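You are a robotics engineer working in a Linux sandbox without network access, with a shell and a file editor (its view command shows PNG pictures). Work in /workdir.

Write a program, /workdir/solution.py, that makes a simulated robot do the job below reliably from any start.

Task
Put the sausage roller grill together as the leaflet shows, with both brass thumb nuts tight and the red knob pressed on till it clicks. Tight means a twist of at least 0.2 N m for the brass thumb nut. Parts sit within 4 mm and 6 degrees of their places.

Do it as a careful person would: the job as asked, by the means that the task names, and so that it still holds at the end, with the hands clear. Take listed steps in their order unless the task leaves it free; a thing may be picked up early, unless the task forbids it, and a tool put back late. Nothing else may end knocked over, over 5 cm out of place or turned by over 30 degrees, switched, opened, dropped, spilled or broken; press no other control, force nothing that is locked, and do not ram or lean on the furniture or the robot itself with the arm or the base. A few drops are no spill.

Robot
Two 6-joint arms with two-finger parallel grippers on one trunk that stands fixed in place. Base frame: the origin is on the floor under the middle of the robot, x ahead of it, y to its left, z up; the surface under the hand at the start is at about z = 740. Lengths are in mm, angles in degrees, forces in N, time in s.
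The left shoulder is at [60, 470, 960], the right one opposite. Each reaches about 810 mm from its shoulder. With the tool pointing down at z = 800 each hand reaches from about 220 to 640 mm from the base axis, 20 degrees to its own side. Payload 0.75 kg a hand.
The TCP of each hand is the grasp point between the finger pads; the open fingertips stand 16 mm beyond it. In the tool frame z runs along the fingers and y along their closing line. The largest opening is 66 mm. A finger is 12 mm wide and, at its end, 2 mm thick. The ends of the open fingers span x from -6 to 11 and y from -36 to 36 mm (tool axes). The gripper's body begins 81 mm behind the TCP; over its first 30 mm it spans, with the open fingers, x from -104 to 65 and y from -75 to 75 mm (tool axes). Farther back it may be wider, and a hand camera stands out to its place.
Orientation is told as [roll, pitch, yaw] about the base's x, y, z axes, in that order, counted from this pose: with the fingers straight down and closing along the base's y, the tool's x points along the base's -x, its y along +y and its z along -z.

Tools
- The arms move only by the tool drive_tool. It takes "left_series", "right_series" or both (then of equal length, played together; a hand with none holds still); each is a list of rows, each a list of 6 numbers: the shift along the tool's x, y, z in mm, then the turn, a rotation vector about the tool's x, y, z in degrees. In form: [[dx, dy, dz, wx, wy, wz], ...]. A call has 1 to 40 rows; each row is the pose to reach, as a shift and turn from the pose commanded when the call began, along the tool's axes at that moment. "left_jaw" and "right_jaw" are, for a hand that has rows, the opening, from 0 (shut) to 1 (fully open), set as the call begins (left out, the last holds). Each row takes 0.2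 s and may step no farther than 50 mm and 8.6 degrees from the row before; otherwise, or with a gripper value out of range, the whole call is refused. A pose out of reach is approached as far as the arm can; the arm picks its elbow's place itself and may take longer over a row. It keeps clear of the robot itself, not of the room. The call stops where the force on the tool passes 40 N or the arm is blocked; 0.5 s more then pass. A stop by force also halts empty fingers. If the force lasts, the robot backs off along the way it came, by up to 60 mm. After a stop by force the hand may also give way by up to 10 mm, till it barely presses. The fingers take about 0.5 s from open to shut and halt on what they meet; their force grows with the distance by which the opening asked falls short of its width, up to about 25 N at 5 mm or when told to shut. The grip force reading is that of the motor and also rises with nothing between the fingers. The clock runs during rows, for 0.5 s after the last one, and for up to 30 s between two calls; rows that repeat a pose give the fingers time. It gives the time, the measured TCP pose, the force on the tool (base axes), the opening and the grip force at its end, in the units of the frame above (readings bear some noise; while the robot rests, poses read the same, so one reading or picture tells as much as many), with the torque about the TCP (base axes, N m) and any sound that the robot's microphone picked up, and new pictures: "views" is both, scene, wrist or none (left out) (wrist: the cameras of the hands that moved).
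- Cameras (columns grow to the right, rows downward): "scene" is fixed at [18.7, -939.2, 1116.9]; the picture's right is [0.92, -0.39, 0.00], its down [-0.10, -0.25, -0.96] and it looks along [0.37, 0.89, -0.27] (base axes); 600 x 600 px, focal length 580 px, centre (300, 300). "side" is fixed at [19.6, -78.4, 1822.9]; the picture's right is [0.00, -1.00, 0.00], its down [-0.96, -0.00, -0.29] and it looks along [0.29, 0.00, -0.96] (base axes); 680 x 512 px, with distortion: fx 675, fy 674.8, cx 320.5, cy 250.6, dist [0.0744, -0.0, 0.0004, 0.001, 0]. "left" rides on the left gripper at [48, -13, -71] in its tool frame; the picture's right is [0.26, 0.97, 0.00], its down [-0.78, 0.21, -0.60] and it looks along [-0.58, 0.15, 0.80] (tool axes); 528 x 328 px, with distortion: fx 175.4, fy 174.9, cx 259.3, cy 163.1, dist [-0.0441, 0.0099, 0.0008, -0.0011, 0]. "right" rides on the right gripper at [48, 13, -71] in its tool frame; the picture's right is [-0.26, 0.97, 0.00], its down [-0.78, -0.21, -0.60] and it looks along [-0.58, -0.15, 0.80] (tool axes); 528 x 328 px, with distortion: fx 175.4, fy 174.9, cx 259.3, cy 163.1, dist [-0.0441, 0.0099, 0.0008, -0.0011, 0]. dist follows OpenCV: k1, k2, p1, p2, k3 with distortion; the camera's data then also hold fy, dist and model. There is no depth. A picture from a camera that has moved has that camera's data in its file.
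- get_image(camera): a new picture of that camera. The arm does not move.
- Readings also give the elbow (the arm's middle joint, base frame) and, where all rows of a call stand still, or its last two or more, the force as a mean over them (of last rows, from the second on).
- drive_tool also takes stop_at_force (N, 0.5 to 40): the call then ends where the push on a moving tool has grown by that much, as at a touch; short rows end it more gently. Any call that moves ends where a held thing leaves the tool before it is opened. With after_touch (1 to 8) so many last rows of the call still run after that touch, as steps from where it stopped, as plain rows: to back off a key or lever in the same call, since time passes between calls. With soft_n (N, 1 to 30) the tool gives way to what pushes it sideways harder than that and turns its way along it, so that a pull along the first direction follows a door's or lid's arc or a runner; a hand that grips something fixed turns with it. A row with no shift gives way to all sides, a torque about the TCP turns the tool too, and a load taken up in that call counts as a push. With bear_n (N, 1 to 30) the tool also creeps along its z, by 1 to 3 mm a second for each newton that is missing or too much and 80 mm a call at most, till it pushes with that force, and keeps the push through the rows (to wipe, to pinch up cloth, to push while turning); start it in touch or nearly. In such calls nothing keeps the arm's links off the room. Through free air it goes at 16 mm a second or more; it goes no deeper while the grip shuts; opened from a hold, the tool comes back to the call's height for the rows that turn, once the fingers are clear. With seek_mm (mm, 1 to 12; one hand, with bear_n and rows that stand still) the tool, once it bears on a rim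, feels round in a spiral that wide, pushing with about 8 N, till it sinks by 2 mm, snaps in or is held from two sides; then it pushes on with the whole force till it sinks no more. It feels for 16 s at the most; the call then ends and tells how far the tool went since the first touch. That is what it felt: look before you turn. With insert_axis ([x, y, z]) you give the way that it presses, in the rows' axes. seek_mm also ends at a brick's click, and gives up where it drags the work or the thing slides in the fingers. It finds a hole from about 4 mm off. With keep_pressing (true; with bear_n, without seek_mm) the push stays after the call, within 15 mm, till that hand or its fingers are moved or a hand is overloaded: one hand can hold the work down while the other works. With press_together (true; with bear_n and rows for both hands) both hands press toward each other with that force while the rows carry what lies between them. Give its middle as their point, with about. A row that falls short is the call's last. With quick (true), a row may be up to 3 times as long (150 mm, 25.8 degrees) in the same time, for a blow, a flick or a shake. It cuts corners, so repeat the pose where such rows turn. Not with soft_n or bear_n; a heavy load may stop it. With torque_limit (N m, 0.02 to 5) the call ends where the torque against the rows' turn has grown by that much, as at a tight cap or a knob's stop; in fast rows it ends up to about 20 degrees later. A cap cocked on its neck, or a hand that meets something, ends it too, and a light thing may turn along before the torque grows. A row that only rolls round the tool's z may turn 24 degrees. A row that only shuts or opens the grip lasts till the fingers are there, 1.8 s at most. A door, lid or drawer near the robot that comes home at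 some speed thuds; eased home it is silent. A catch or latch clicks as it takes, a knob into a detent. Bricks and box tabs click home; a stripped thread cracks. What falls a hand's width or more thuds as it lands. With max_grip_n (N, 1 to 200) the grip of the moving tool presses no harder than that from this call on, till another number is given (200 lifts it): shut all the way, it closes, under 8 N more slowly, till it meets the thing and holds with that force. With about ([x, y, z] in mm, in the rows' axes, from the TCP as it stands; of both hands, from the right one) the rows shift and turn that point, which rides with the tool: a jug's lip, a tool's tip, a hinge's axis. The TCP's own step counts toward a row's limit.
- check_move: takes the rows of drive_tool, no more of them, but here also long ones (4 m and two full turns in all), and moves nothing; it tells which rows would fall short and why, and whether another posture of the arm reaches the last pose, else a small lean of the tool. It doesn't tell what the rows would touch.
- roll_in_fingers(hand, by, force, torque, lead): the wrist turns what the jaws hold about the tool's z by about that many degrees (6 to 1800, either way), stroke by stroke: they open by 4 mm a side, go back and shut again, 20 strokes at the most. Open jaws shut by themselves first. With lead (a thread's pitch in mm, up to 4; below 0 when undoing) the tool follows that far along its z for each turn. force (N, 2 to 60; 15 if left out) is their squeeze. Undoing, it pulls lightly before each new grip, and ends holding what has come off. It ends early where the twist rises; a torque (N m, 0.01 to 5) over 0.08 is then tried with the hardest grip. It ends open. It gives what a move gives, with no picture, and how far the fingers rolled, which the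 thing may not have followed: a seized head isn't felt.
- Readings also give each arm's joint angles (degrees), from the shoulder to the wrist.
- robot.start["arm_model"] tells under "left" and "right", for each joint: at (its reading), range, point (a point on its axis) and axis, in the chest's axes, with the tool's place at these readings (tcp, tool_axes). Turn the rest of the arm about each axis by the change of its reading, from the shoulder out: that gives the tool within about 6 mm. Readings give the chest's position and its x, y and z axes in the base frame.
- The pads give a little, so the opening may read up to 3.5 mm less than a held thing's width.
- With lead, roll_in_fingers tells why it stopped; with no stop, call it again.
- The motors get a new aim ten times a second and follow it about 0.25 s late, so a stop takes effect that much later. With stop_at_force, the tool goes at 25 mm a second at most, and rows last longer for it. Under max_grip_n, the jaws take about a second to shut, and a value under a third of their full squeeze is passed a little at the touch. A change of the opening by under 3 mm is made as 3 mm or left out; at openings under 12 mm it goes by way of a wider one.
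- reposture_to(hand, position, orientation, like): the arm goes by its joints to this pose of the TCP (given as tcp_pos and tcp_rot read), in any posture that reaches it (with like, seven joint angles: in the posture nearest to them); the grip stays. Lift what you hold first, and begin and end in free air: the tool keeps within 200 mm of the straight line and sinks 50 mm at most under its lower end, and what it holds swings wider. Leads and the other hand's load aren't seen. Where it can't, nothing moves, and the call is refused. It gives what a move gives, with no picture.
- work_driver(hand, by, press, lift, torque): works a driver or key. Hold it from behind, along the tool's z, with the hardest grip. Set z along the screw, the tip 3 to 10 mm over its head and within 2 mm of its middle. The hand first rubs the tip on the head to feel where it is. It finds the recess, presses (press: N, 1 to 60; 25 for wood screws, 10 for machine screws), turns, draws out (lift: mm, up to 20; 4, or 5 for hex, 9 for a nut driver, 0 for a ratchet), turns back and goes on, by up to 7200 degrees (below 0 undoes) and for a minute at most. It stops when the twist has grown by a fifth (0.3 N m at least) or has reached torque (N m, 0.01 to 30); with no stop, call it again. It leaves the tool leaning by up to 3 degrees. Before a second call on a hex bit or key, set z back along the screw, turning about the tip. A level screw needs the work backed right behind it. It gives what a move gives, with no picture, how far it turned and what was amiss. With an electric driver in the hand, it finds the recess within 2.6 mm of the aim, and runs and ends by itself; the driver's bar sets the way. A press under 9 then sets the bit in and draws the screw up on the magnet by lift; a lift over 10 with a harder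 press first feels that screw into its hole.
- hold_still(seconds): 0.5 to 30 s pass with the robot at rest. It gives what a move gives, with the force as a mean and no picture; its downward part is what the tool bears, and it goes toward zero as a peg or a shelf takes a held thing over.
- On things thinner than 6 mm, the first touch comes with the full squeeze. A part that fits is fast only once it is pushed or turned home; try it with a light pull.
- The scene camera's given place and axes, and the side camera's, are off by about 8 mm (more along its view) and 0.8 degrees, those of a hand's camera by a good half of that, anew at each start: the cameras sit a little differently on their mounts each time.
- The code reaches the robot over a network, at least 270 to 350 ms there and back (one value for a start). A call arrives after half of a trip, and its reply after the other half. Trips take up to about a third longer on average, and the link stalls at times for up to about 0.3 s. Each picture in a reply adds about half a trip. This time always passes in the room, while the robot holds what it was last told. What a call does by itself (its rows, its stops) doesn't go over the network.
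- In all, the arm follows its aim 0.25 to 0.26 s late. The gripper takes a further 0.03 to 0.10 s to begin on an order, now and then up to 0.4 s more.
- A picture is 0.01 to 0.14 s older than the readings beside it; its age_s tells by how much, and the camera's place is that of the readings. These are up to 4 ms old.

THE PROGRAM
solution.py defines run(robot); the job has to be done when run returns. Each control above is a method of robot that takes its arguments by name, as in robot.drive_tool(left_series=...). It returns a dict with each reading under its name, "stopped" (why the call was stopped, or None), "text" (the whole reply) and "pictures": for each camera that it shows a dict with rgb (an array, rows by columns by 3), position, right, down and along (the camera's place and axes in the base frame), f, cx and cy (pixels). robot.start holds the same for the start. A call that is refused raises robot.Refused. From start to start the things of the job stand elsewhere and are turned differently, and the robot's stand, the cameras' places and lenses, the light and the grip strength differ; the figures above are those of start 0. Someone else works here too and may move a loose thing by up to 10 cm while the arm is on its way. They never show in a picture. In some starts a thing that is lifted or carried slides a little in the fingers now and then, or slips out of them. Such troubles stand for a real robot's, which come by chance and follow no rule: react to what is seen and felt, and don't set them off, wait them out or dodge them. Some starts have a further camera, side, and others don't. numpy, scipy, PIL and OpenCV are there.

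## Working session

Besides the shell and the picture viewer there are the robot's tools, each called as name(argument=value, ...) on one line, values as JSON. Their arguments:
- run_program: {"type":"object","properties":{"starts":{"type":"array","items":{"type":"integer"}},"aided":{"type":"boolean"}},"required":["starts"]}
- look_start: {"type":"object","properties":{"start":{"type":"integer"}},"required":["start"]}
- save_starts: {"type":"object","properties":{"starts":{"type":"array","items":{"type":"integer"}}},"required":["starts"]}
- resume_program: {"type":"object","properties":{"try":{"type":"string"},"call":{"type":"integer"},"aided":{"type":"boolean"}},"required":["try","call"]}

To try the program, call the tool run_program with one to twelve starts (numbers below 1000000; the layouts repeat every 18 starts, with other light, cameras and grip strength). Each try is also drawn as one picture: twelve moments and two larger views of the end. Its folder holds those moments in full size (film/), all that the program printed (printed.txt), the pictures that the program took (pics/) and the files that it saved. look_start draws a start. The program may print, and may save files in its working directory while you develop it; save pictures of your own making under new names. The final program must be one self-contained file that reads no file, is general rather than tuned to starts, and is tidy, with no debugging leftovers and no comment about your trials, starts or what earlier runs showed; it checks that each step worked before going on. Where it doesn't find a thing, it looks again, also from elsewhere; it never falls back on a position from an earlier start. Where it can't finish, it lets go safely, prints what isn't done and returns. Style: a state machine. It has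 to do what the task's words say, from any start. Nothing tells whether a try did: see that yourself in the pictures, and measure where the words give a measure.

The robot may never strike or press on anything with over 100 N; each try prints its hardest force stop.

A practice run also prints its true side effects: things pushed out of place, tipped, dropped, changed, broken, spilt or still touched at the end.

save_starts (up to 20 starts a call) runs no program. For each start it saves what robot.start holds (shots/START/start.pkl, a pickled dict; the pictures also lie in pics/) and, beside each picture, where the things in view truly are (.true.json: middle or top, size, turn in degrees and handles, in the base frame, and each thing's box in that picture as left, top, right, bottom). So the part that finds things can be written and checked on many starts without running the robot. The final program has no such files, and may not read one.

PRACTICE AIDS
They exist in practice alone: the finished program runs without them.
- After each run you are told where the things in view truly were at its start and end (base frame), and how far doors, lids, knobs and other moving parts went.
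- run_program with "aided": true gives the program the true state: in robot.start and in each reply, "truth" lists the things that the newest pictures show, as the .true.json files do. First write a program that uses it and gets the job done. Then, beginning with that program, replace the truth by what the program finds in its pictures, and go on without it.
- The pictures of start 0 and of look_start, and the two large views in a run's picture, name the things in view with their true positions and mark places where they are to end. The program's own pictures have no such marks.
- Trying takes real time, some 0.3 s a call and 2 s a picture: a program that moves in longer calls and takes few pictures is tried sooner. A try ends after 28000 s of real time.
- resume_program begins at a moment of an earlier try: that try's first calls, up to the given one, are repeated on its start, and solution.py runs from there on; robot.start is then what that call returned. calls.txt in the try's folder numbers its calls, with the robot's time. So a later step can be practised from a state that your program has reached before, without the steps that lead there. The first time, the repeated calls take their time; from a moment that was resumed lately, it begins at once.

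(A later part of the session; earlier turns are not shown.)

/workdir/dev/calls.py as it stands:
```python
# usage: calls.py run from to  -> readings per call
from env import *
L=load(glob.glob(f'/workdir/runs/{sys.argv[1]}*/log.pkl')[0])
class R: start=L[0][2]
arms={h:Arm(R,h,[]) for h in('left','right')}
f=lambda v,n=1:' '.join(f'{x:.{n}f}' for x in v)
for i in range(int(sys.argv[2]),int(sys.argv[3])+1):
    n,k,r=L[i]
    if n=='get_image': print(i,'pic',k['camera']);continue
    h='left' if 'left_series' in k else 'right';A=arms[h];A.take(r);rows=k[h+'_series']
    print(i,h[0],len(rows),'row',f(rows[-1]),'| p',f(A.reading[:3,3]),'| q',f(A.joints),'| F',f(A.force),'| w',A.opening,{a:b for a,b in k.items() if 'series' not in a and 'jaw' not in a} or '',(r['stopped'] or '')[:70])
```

View /workdir/tmp/a.png

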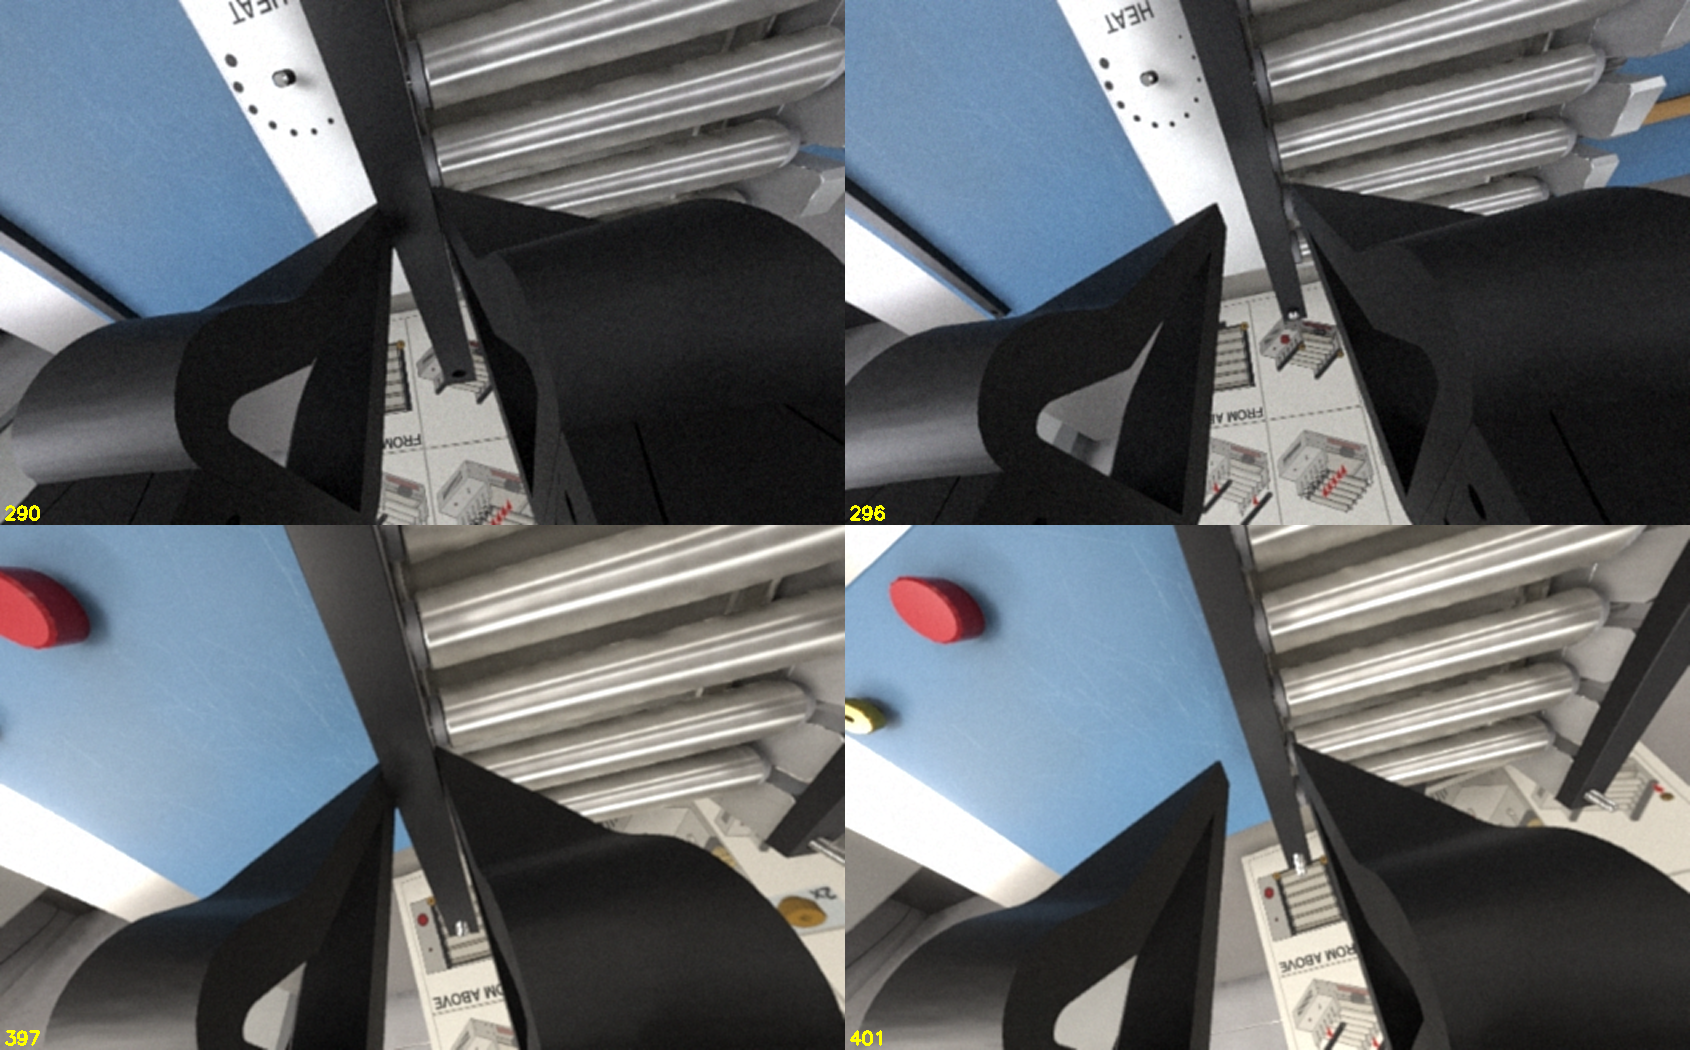

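```bash
cd /workdir/dev; export OMP_NUM_THREADS=1 OPENBLAS_NUM_THREADS=1; sed -n '/choose the knob/,$p' ../runs/026_start64/log.txt | grep -v "track\|checkpoint" | cut -c1-150 | head -40; echo;  sed -n '/choose nut 1/,/fasten nut 1/p' ../runs/026_start25/log.txt | grep -v "checkpoint" | cut -c1-150 | head -40;  python calls.py 026_start25 294 302 | cut -c1-150
```

```text
== choose the knob 1910.8 call 1011
== fetch the knob 1910.8 call 1011
plan [('r', 0, [1.0, 0.0, 23.0]), ('r', 0, [1.0, 0.0, 23.0])]
      ODD body 0.23/30
  gripped knob 34.8 [ 0.  -0.6 -1.   0.   0.2  0.1]
== fetch the knob 1944.8 call 1027
plan [('l', 45, [-6.0, 0.0, 23.0]), ('l', 45, [-6.0, 0.0, 23.0])]
      ODD board 0.28/181
      ODD board 0.17/150
  gripped knob 34.9 [ 0.2 -0.3 -0.4 -0.2 -0.2  0.1]
      ODD body 0.29/99
== fit the knob 1967.6 call 1037
  steer [[-1.4, 0.8, 4.5]] 0.46/88
  steer [[-0.6, -2.1, -0.8]] 0.44/82
  steer [[-0.2, -1.1, -1.1]] 0.45/84
  lowered [[-0.6, 0.8, -0.3]] [-5.1  6.1  7.5]
  lowered [[-0.0, 0.6, -2.6]] [-8.2  8.6  7.3]
  down [[-2.1, 0.8, 6.2]] [  7.1 -11.3  -1.8]
  down [[-2.2, 0.8, 5.4]] [ 1.1 -2.9 11. ]
      ODD body 0.31/90
  released True [[-0.0, -0.0, 1.2]]
== fasten the knob 2008.5 call 1061
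poke left 48.0 [-11.89  -4.    35.21]
  pressed [ 15.6 -13.7  -9.2  -3.5  -4.6   0.1] [-11.7  13.7  23.7] []
stopped: stopped in row 9 (left hand): the force on the tool passed its limit at 40 N (the readings are from after the stop); the commanded pose is no
  pressed [ 19.8 -17.9  -9.9  -4.2  -6.3  -0.3] [-3.9  3.9  2.3] []
TROUBLE in fasten: the knob did not click
== recover the knob 2029.0 call 1071
== fasten the knob 2044.6 call 1079
poke left 48.0 [-14.57  -0.    32.23]
HEARD ['snap']
  pressed [  7.9 -12.9  -3.1  -3.   -3.5  -0.6] [-7.1  8.4 26. ] ['snap']
== check the knob 2069.1 call 1089
  checked [ 0.3  0.3 -0.5]
== choose [] 2069.1 call 1089
== withdraw [] 2069.1 call 1089
== report [] 2077.5 call 1090

== choose nut 1 562.9 call 290
== fetch nut 1 562.9 call 290
plan [('r', 0, [0.0, 0.0, 20.0]), ('r', 0, [0.0, 0.0, 20.0])]
      ODD body 0.10/31
      track nut 0 0.68/40 11.1 [ 0.2  0.1 -0.  -0.   0.  -0. ]
      track nut 1 0.68/41 11.7 [ 0.2  0.1 -0.   0.   0.  -0. ]
      track nut 0 0.72/45 14.3 [-0.1  0.1 -0.  -0.   0.   0. ]
  gripped nut 25.2 [-0.1  0.2 -0.6  0.   0.1 -0.3]
      ODD body 0.19/32
      ODD nut 0.30/32
      track nut 0 0.72/52 16.1 [ 0.4 -0.1  0.4 -0.2  0.8 -0. ]
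      track nut 1 0.71/51 15.8 [ 0.5 -0.1  0.5 -0.3  1.6  0. ]
== fit nut 1 576.5 call 299
stopped: stopped in row 4 (right hand): the held thing left the tool; the commanded pose is now the measured one
TROUBLE in fit: stopped in row 4 (right hand): the held thing left the tool; the commanded pose is now the measured one
== recover nut 1 585.6 call 301
      track body 0 0.79/104 121.2 [ 0.4  0.1 -0.  -0.  -0.  -0. ]
      track body 1 0.80/101 121.7 [ 0.4  0.1 -0.  -0.  -0.   0. ]
    spotted nut [ 405. -326.  760.] 0.84/20
== fetch nut 1 599.4 call 310
plan [('r', 0, [0.0, 0.0, 20.0]), ('r', 0, [0.0, 0.0, 20.0])]
      ODD body 0.07/33
      track nut 0 0.69/38 11.2 [-0.   0.2 -0.  -0.   0.  -0. ]
      track nut 1 0.69/38 11.2 [-0.   0.2 -0.   0.   0.  -0. ]
      track nut 0 0.74/48 16.0 [-0.1  0.  -0.   0.   0.  -0. ]
  gripped nut 25.2 [-0.4  0.7  0.5  0.3 -0.2  0.4]
      ODD body 0.02/28
      track nut 0 0.76/50 17.6 [ 0.  -0.1  0.5 -0.2  0.9  0. ]
      track nut 1 0.77/48 17.6 [ 0.1 -0.1  0.7 -0.2  1.8  0. ]
== fit nut 1 614.4 call 320
      track nut 0 0.70/50 14.9 [-0.1 -0.   0.2 -0.1  0.2  0. ]
      track nut 1 0.71/48 14.7 [-0.1 -0.   0.3 -0.1  0.6  0. ]
      track nut 0 0.74/48 16.1 [-0.1 -0.   0.1 -0.1  0.1  0. ]
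      track nut 1 0.74/48 16.4 [-0.  -0.   0.1 -0.1  0.3  0. ]
  steer [[-0.2, 0.3, 1.7]] 0.66/186
      track nut 0 0.71/48 14.7 [-0.  -0.   0.1 -0.   0.1  0. ]
      track nut 1 0.71/48 14.7 [-0.  -0.   0.2 -0.   0.2  0. ]
  lowered [[-0.8, -0.2, -5.7]] [1.2 2.  2. ]
      track nut 0 0.65/38 9.2 [-0.1 -0.  -0.7  0.  -0.1 -0. ]
      track nut 1 0.67/37 9.8 [ 0.7 -0.1 -2.6  0.  -0.3 -0. ]
294 pic right
295 r 4 row -7.0 3.7 13.1 -0.1 -0.6 0.7 | p 398.8 -338.2 770.3 | q 21.6 36.7 15.0 -0.9 39.7 4.6 | F -6.6 -2.6 2.5 | w 39.8  
296 r 2 row -1.9 0.1 -0.4 -0.0 -0.2 0.0 | p 400.5 -337.5 770.1 | q 21.6 36.9 14.6 -0.9 39.8 4.7 | F -6.2 -2.6 1.9 | w 39.8  
297 r 4 row 0.0 0.0 0.0 0.0 0.0 0.0 | p 400.8 -337.3 770.2 | q 21.6 37.0 14.6 -0.9 39.8 4.8 | F -3.0 -1.8 1.3 | w 25.2  
298 r 3 row -2.5 0.1 -38.8 -0.2 -1.1 -0.2 | p 399.7 -337.7 799.3 | q 21.7 32.5 14.5 -1.0 44.3 4.6 | F -0.9 -0.6 -6.6 | w 25.2  
299 pic right
300 l 27 row -65.5 -368.9 -164.5 41.0 -3.4 -161.4 | p 335.8 420.5 1037.8 | q -10.6 -4.4 9.7 0.6 83.2 3.8 | F 5.9 -1.1 2.3 | w 23.9  
301 r 12 row -92.6 199.2 -117.7 -0.1 0.8 -30.5 | p 401.0 -332.8 928.9 | q 22.4 18.7 5.2 -0.9 67.4 4.7 | F -1.3 -0.4 -1.0 | w 0.0  stopped in row 4 (ri
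302 l 3 row 0.0 0.0 0.0 0.0 0.0 0.0 | p 335.1 420.5 1037.0 | q -10.6 -4.4 9.8 0.6 83.3 3.4 | F -0.7 0.5 0.0 | w 31.7  
```

```bash
cd /workdir && ls src dev && wc -l src/*
```

```text
dev:
G.json
__pycache__
ba0.py
base0.py
cal1.py
cal2.py
calls.py
ed.py
em.py
env.py
fing.py
fr.py
fr2.py
kin.py
parts.py
pics.py
plot.py
rp.py
smoke.py
t1.py
t10.py
t11.py
t12.py
t13.py
t14.py
t15.py
t16.py
t17.py
t18.py
t19.py
t2.py
t20.py
t21.py
t22.py
t23.py
t24.py
t25.py
t26.py
t27.py
t28.py
t3.py
t4.py
t5.py
t6.py
t7.py
t8.py
t9.py
tr.sh

src:
a_geometry.py
b_shapes.py
c_picture.py
d_parts.py
e_arm.py
f_world.py
g_cell.py
h_plan.py
i_handling.py
j_fitting.py
k_machine.py
   106 src/a_geometry.py
   129 src/b_shapes.py
   197 src/c_picture.py
   162 src/d_parts.py
   217 src/e_arm.py
   326 src/f_world.py
   134 src/g_cell.py
   204 src/h_plan.py
    96 src/i_handling.py
   207 src/j_fitting.py
   165 src/k_machine.py
  1943 total
```

```bash
cd /workdir && cat src/a_*.py src/e_*.py
```

```text
"""Puts the sausage roller grill together: pan, five rollers, two keeper bars, two thumb nuts, knob.

The hand cameras match edge models of the parts to every picture. One filter keeps the poses of the
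parts and the errors of the arms, so all moves are planned in true coordinates. Units: mm and degrees.
"""
import collections
import functools
import itertools
import operator
import re

import cv2
import numpy as np
from scipy.spatial import ConvexHull
from scipy.spatial.transform import Rotation

# ---------------------------------------------------------------- geometry

X, Y, Z = np.eye(3)
DOWN = np.diag([-1.0, 1.0, -1.0])
RAD = np.pi / 180


def unit(v):
    v = np.asarray(v, float)
    return v / np.maximum(np.linalg.norm(v, axis=-1, keepdims=True), 1e-12)


def norm(v):
    return float(np.linalg.norm(v))


def turn(vector):
    """The rotation matrix of a rotation vector."""
    return cv2.Rodrigues(np.asarray(vector, float) * RAD)[0]


def turn_vector(rotation):
    return Rotation.from_matrix(rotation[:3, :3]).as_rotvec(degrees=True)


def frame(position=(0, 0, 0), rotation=None):
    pose = np.eye(4)
    pose[:3, 3] = position
    if rotation is not None:
        pose[:3, :3] = rotation
    return pose


def flat(x, y, z, yaw=0.0):
    return frame((x, y, z), turn(yaw * Z))


def inverse(pose):
    return frame(-pose[:3, :3].T @ pose[:3, 3], pose[:3, :3].T)


def apply(pose, points):
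    return np.asarray(points, float) @ pose[:3, :3].T + pose[:3, 3]


def shifted(pose, shift):
    return frame(pose[:3, 3] + shift, pose[:3, :3])


def nudged(pose, twist):
    """The pose after a shift and a turn about its own origin, both along the outer axes."""
    return frame(pose[:3, 3] + twist[:3], turn(twist[3:]) @ pose[:3, :3])


def difference(pose, start):
    """The twist with which nudged() takes start to pose."""
    return np.r_[pose[:3, 3] - start[:3, 3], turn_vector(pose[:3, :3] @ start[:3, :3].T)]


def yaw_of(pose):
    return float(np.degrees(np.arctan2(pose[1, 0], pose[0, 0])))


def heading(angle):
    return np.array([np.cos(angle * RAD), np.sin(angle * RAD), 0.0])


def wrap(angle):
    return (angle + 180) % 360 - 180


def angle_between(a, b):
    return float(np.degrees(np.arccos(np.clip(unit(a) @ unit(b), -1, 1))))


def swing(a, b):
    """The least rotation that takes direction a to direction b."""
    axis = np.cross(a, b)
    return turn((unit(axis) if norm(axis) > 1e-9 else across(a)[0]) * angle_between(a, b))


def across(axis):
    """Two unit vectors at right angles to the axis and to each other."""
    first = unit(np.cross(X if abs(unit(axis)[0]) < 0.9 else Y, axis))
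    return first, np.cross(unit(axis), first)


def pointing(yaw, tilt=0.0, azimuth=0.0):
    """A tool that points down with some yaw, and then leans so that its tip swings toward an azimuth."""
    return turn(tilt * heading(azimuth - 90)) @ turn(yaw * Z) @ DOWN


# ---------------------------------------------------------------- the arms

JOINT_AXES = np.array([Z, Y, Y, X, Y, X])
TOOL_AXES = np.c_[-Z, Y, X]
UPPER_ARM, FOREARM, HAND_LENGTH, OPEN = 305.8, 300.0, 199.7, 66.0
LINKS = np.array([0 * X, UPPER_ARM * Z, FOREARM * X, 0 * X, HAND_LENGTH * X, 0 * X])
JOINT_RANGE = np.array([(-120, 120), (-85, 79), (-76, 74), (-150, 150), (8, 123), (-171, 171)], float)
LONGEST_SPAN = 602.0


class Trouble(Exception):
    """A step did not work out."""


class Dropped(Trouble):
    """A part has slipped out of the fingers."""


def forward(base, joints):
    """The tool's pose, and its twist for each degree of each joint."""
    pose, origins, axes = base, [], []
    for axis, link, angle in zip(JOINT_AXES, LINKS, joints):
        origins.append(pose[:3, 3])
        axes.append(pose[:3, :3] @ axis)
        rotation = turn(axis * angle)
        pose = pose @ frame(rotation @ link, rotation)
    return pose @ frame(rotation=TOOL_AXES), np.c_[np.cross(axes, pose[:3, 3] - origins) * RAD, axes].T


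def backward(base, pose):
    """The joint angles, elbow up, that bring the tool to a pose or as near as the arm is long."""
    local = inverse(base) @ pose
    wrist = apply(local, -HAND_LENGTH * Z)
    span = min(norm(wrist), LONGEST_SPAN)
    at_shoulder = np.arccos(np.clip((span ** 2 + UPPER_ARM ** 2 - FOREARM ** 2) / (2 * span * UPPER_ARM), -1, 1))
    at_elbow = np.arccos(np.clip((UPPER_ARM ** 2 + FOREARM ** 2 - span ** 2) / (2 * UPPER_ARM * FOREARM), -1, 1))
    slew = np.arctan2(wrist[1], wrist[0]) / RAD
    lift = (np.arctan2(norm(wrist[:2]), wrist[2]) - at_shoulder) / RAD
    elbow = 90 - at_elbow / RAD
    rest = (turn(slew * Z) @ turn((lift + elbow) * Y)).T @ local[:3, :3] @ TOOL_AXES.T
    hand = np.arctan2(rest[1, 0], -rest[2, 0]), np.arccos(np.clip(rest[0, 0], -1, 1)), np.arctan2(rest[0, 1], rest[0, 2])
    return np.r_[slew, lift, elbow, np.degrees(hand)]


def lag(joints, lean):
    """How far each joint's aim lies from the joint: its sag, and its friction, which opposes the way it leans."""
    upper, fore = joints[1] * RAD, (joints[1] + joints[2]) * RAD
    load = np.array([0, 0.6 * np.sin(upper) + 0.55 * np.cos(fore), np.cos(fore), 0, 0, 0])
    friction = np.array([0.16, 0.3, 0.15, 0.1, 0.1, 0.22]) + np.array([0, 0.5, 0.2, 0, 0, 0]) * np.abs(load)
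    return lean * friction - np.array([0, 1.15, 0.55, 0, 0, 0]) * load


class Arm:
    """One arm: its readings, what is known of their errors, and moves to true poses."""

    def __init__(self, robot, name, sounds):
        self.robot, self.name, self.sounds = robot, name, sounds
        self.side = 1 if name == "left" else -1
        self.shoulder = frame(np.add(robot.start["chest position"], robot.start["arm_model"][name]["point"][1]))
        self.base, self.offsets, self.slack = self.shoulder, np.zeros(6), np.zeros(6)
        self.take(robot.start)
        self.lean, self.goal, self.aim = np.zeros(6), self.joints, self.joints
        self.partner, self.gripped = None, 0.0
        self.picture, self.seen_from = None, self.reading
        self.mount = inverse(self.reading) @ Picture(robot.start["pictures"][name]).given

    def take(self, reply):
        """Takes in the readings of a reply."""
        rotation = Rotation.from_euler("xyz", reply[self.name + "_tcp_rot"], degrees=True).as_matrix() @ DOWN
        self.reading = frame(reply[self.name + "_tcp_pos"], rotation)
        self.joints = backward(self.shoulder, self.reading)
        self.opening = reply[self.name + "_gripper_width"]
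        self.force, self.torque = np.array(reply[self.name + "_contact_force"]), np.array(reply[self.name + "_ft_torque"])
        self.reply = reply

    def listen(self, reply):
        self.sounds += re.findall(r"heard: (.*)", reply["text"])
        if 'heard' in reply["text"]: log('HEARD', self.sounds[-1:])

    def take_picture(self):
        reply = self.robot.get_image(camera=self.name)
        self.listen(reply)
        self.picture = Picture(reply["pictures"][self.name])

    @property
    def pose(self):
        return self.placed(self.joints)

    @property
    def camera(self):
        return self.pose @ self.mount

    def outfit(self, pose=None, opening=None):
        """The shapes and poses of the fingers and the gripper's body."""
        pose, opening = self.pose if pose is None else pose, self.opening if opening is None else opening
        return [(finger, pose @ frame(side * opening / 2 * Y)) for finger, side in zip(FINGERS, (-1, 1))] + [(HAND, pose)]

    def solve(self, pose):
        return backward(self.base, nudged(pose, -self.slack)) - self.offsets

    def margin(self, pose):
        """By how many degrees the joints keep within their ranges at a pose."""
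        joints = self.solve(pose)
        return float(np.minimum(joints - JOINT_RANGE[:, 0], JOINT_RANGE[:, 1] - joints).min())

    def keeps_off_trunk(self, pose):
        """Whether the gripper's body stays clear of the beam between the arms and of this arm's foot."""
        corners = apply(pose, HAND_CORNERS) - self.shoulder[:3, 3]
        beam = (corners[:, 0] < 116) & (corners[:, 2] < -74)
        foot = (np.hypot(corners[:, 0], corners[:, 1]) < 128) & (corners[:, 2] < -45)
        return not (beam | foot).any()

    def placed(self, joints):
        """The true pose of the tool at some joint readings."""
        return nudged(forward(self.base, joints + self.offsets)[0], self.slack)

    def route(self, start, pose, straight=True, speed=1.0):
        """Joint angles, one set for each row, on the way from some joint angles to a pose."""
        here, shares = self.placed(start), np.linspace(0, 1, 25)
        if straight:
            twist = difference(pose, here)
            way = np.array([start] + [self.solve(nudged(here, twist * share)) for share in shares[1:]])
        else:
            way = start + shares[:, None] * (self.solve(pose) - start)
        way = np.clip(way, *JOINT_RANGE.T)
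        steps = [difference(b, a) for a, b in itertools.pairwise(self.placed(joints) for joints in way)]
        rows = np.cumsum([1e-9] + [max(norm(s[:3]) / 34, norm(s[3:]) / 6.5) / speed + 1e-9 for s in steps])
        ticks = np.linspace(0, rows[-1], int(rows[-1]) + 2)[1:]
        return list(np.array([np.interp(ticks, rows, column) for column in way.T]).T)

    def begin(self):
        """Takes the joints as they are for the start of a move."""
        self.goal, self.aim = self.joints, self.joints + lag(self.joints, self.lean)
        return self.goal

    def aims(self, way):
        """The aims that lead the joints along a way in spite of sag and friction."""
        aims = []
        for goal in way:
            moves = np.abs(goal - self.goal) > 0.03
            self.lean, self.goal = np.where(moves, np.sign(goal - self.goal), self.lean), np.where(moves, goal, self.goal)
            aims.append(self.goal + lag(self.goal, self.lean))
        return aims

    def rows(self, aims):
        """The rows of one call that lead through the first aims, and the aims that are left."""
        start = last = forward(self.shoulder, self.aim)[0]
        rows, aims = [], list(aims)
        while aims and len(rows) < 36:
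            self.aim = aims.pop(0)
            goal = forward(self.shoulder, self.aim)[0]
            twist = difference(goal, last)
            count = int(max(norm(twist[:3]) / 49, norm(twist[3:]) / 8.4)) + 1
            for share in np.arange(1, count + 1) / count:
                step = inverse(start) @ nudged(last, twist * share)
                rows.append(np.r_[step[:3, 3], turn_vector(step)].tolist())
            last = goal
        return rows, aims

    def follow(self, way, jaw=None, **options):
        """Leads the joints along a way. Gives False where a limit that was asked for ended it."""
        limited = bool(options)
        if jaw is not None:
            options[self.name + "_jaw"] = float(np.clip(jaw / OPEN, 0, 1))
        aims = self.aims(way)
        while aims:
            rows, aims = self.rows(aims)
            reply = self.robot.drive_tool(**{self.name + "_series": rows}, **options)
            for arm in (self, self.partner):
                arm.take(reply)
            self.listen(reply)
            if reply["stopped"]:
                log('stopped:', reply["stopped"])
                self.begin()
                if "left the tool" in reply["stopped"]:
                    raise Dropped(reply["stopped"])
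                if not limited:
                    raise Trouble(reply["stopped"])
                return False
        return True

    def move(self, *poses, speed=1.0, **options):
        """Goes through true poses on straight lines."""
        way = [self.begin()]
        for pose in poses:
            way += self.route(way[-1], pose, speed=speed)
        return self.follow(way[1:], **options)

    def wiggle(self, pose, width=1.0, rows=24):
        """Goes slowly to a pose while the wrist circles a little, so that what the hand holds finds its way in."""
        start, share, phase = self.begin(), np.arange(1, rows + 1) / rows, np.arange(rows) * 65 * RAD
        way = start + share[:, None] * (self.solve(pose) - start)
        way[:-1, 3:5] += width * (np.c_[np.cos(phase), np.sin(phase)] * (0.2 + 0.5 * share[:, None]))[:-1]
        self.follow(way)

    def bear(self, force, direction, rows):
        """Creeps along a direction till the tool pushes with a force."""
        self.follow([self.begin()] * rows, bear_n=force, insert_axis=(self.pose[:3, :3].T @ direction).tolist())

    def grip(self, opening, rows=3):
        self.follow([self.begin()] * rows, jaw=opening)

    def settle(self, pose, within=(0.6, 0.6, 1.2), points=((0, 0, 0),), axes=np.eye(3), tries=6):
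        """Corrects what a move has left, till some points that ride with the tool are within so much of their places."""
        for _ in range(tries):
            here = self.pose
            misses = apply(pose, points) - apply(here, points)
            spread = np.linalg.norm((misses - misses.mean(0)) @ axes / within, axis=1).max()
            askew = spread > 0.5 or norm(difference(pose, here)[3:]) > 0.6
            if np.linalg.norm(misses @ axes / within, axis=1).max() < 1 and not askew:
                return
            rates = forward(self.base, self.joints + self.offsets)[1]
            rates = rates[:3] + np.cross(rates[3:].T * RAD, here[:3, :3] @ np.mean(points, axis=0)).T
            step = self.solve(pose) - self.joints if askew else np.r_[np.linalg.solve(rates[:, :3], misses.mean(0)), 0, 0, 0]
            self.follow(self.begin() + step * np.array([[0.5], [1]]))
```

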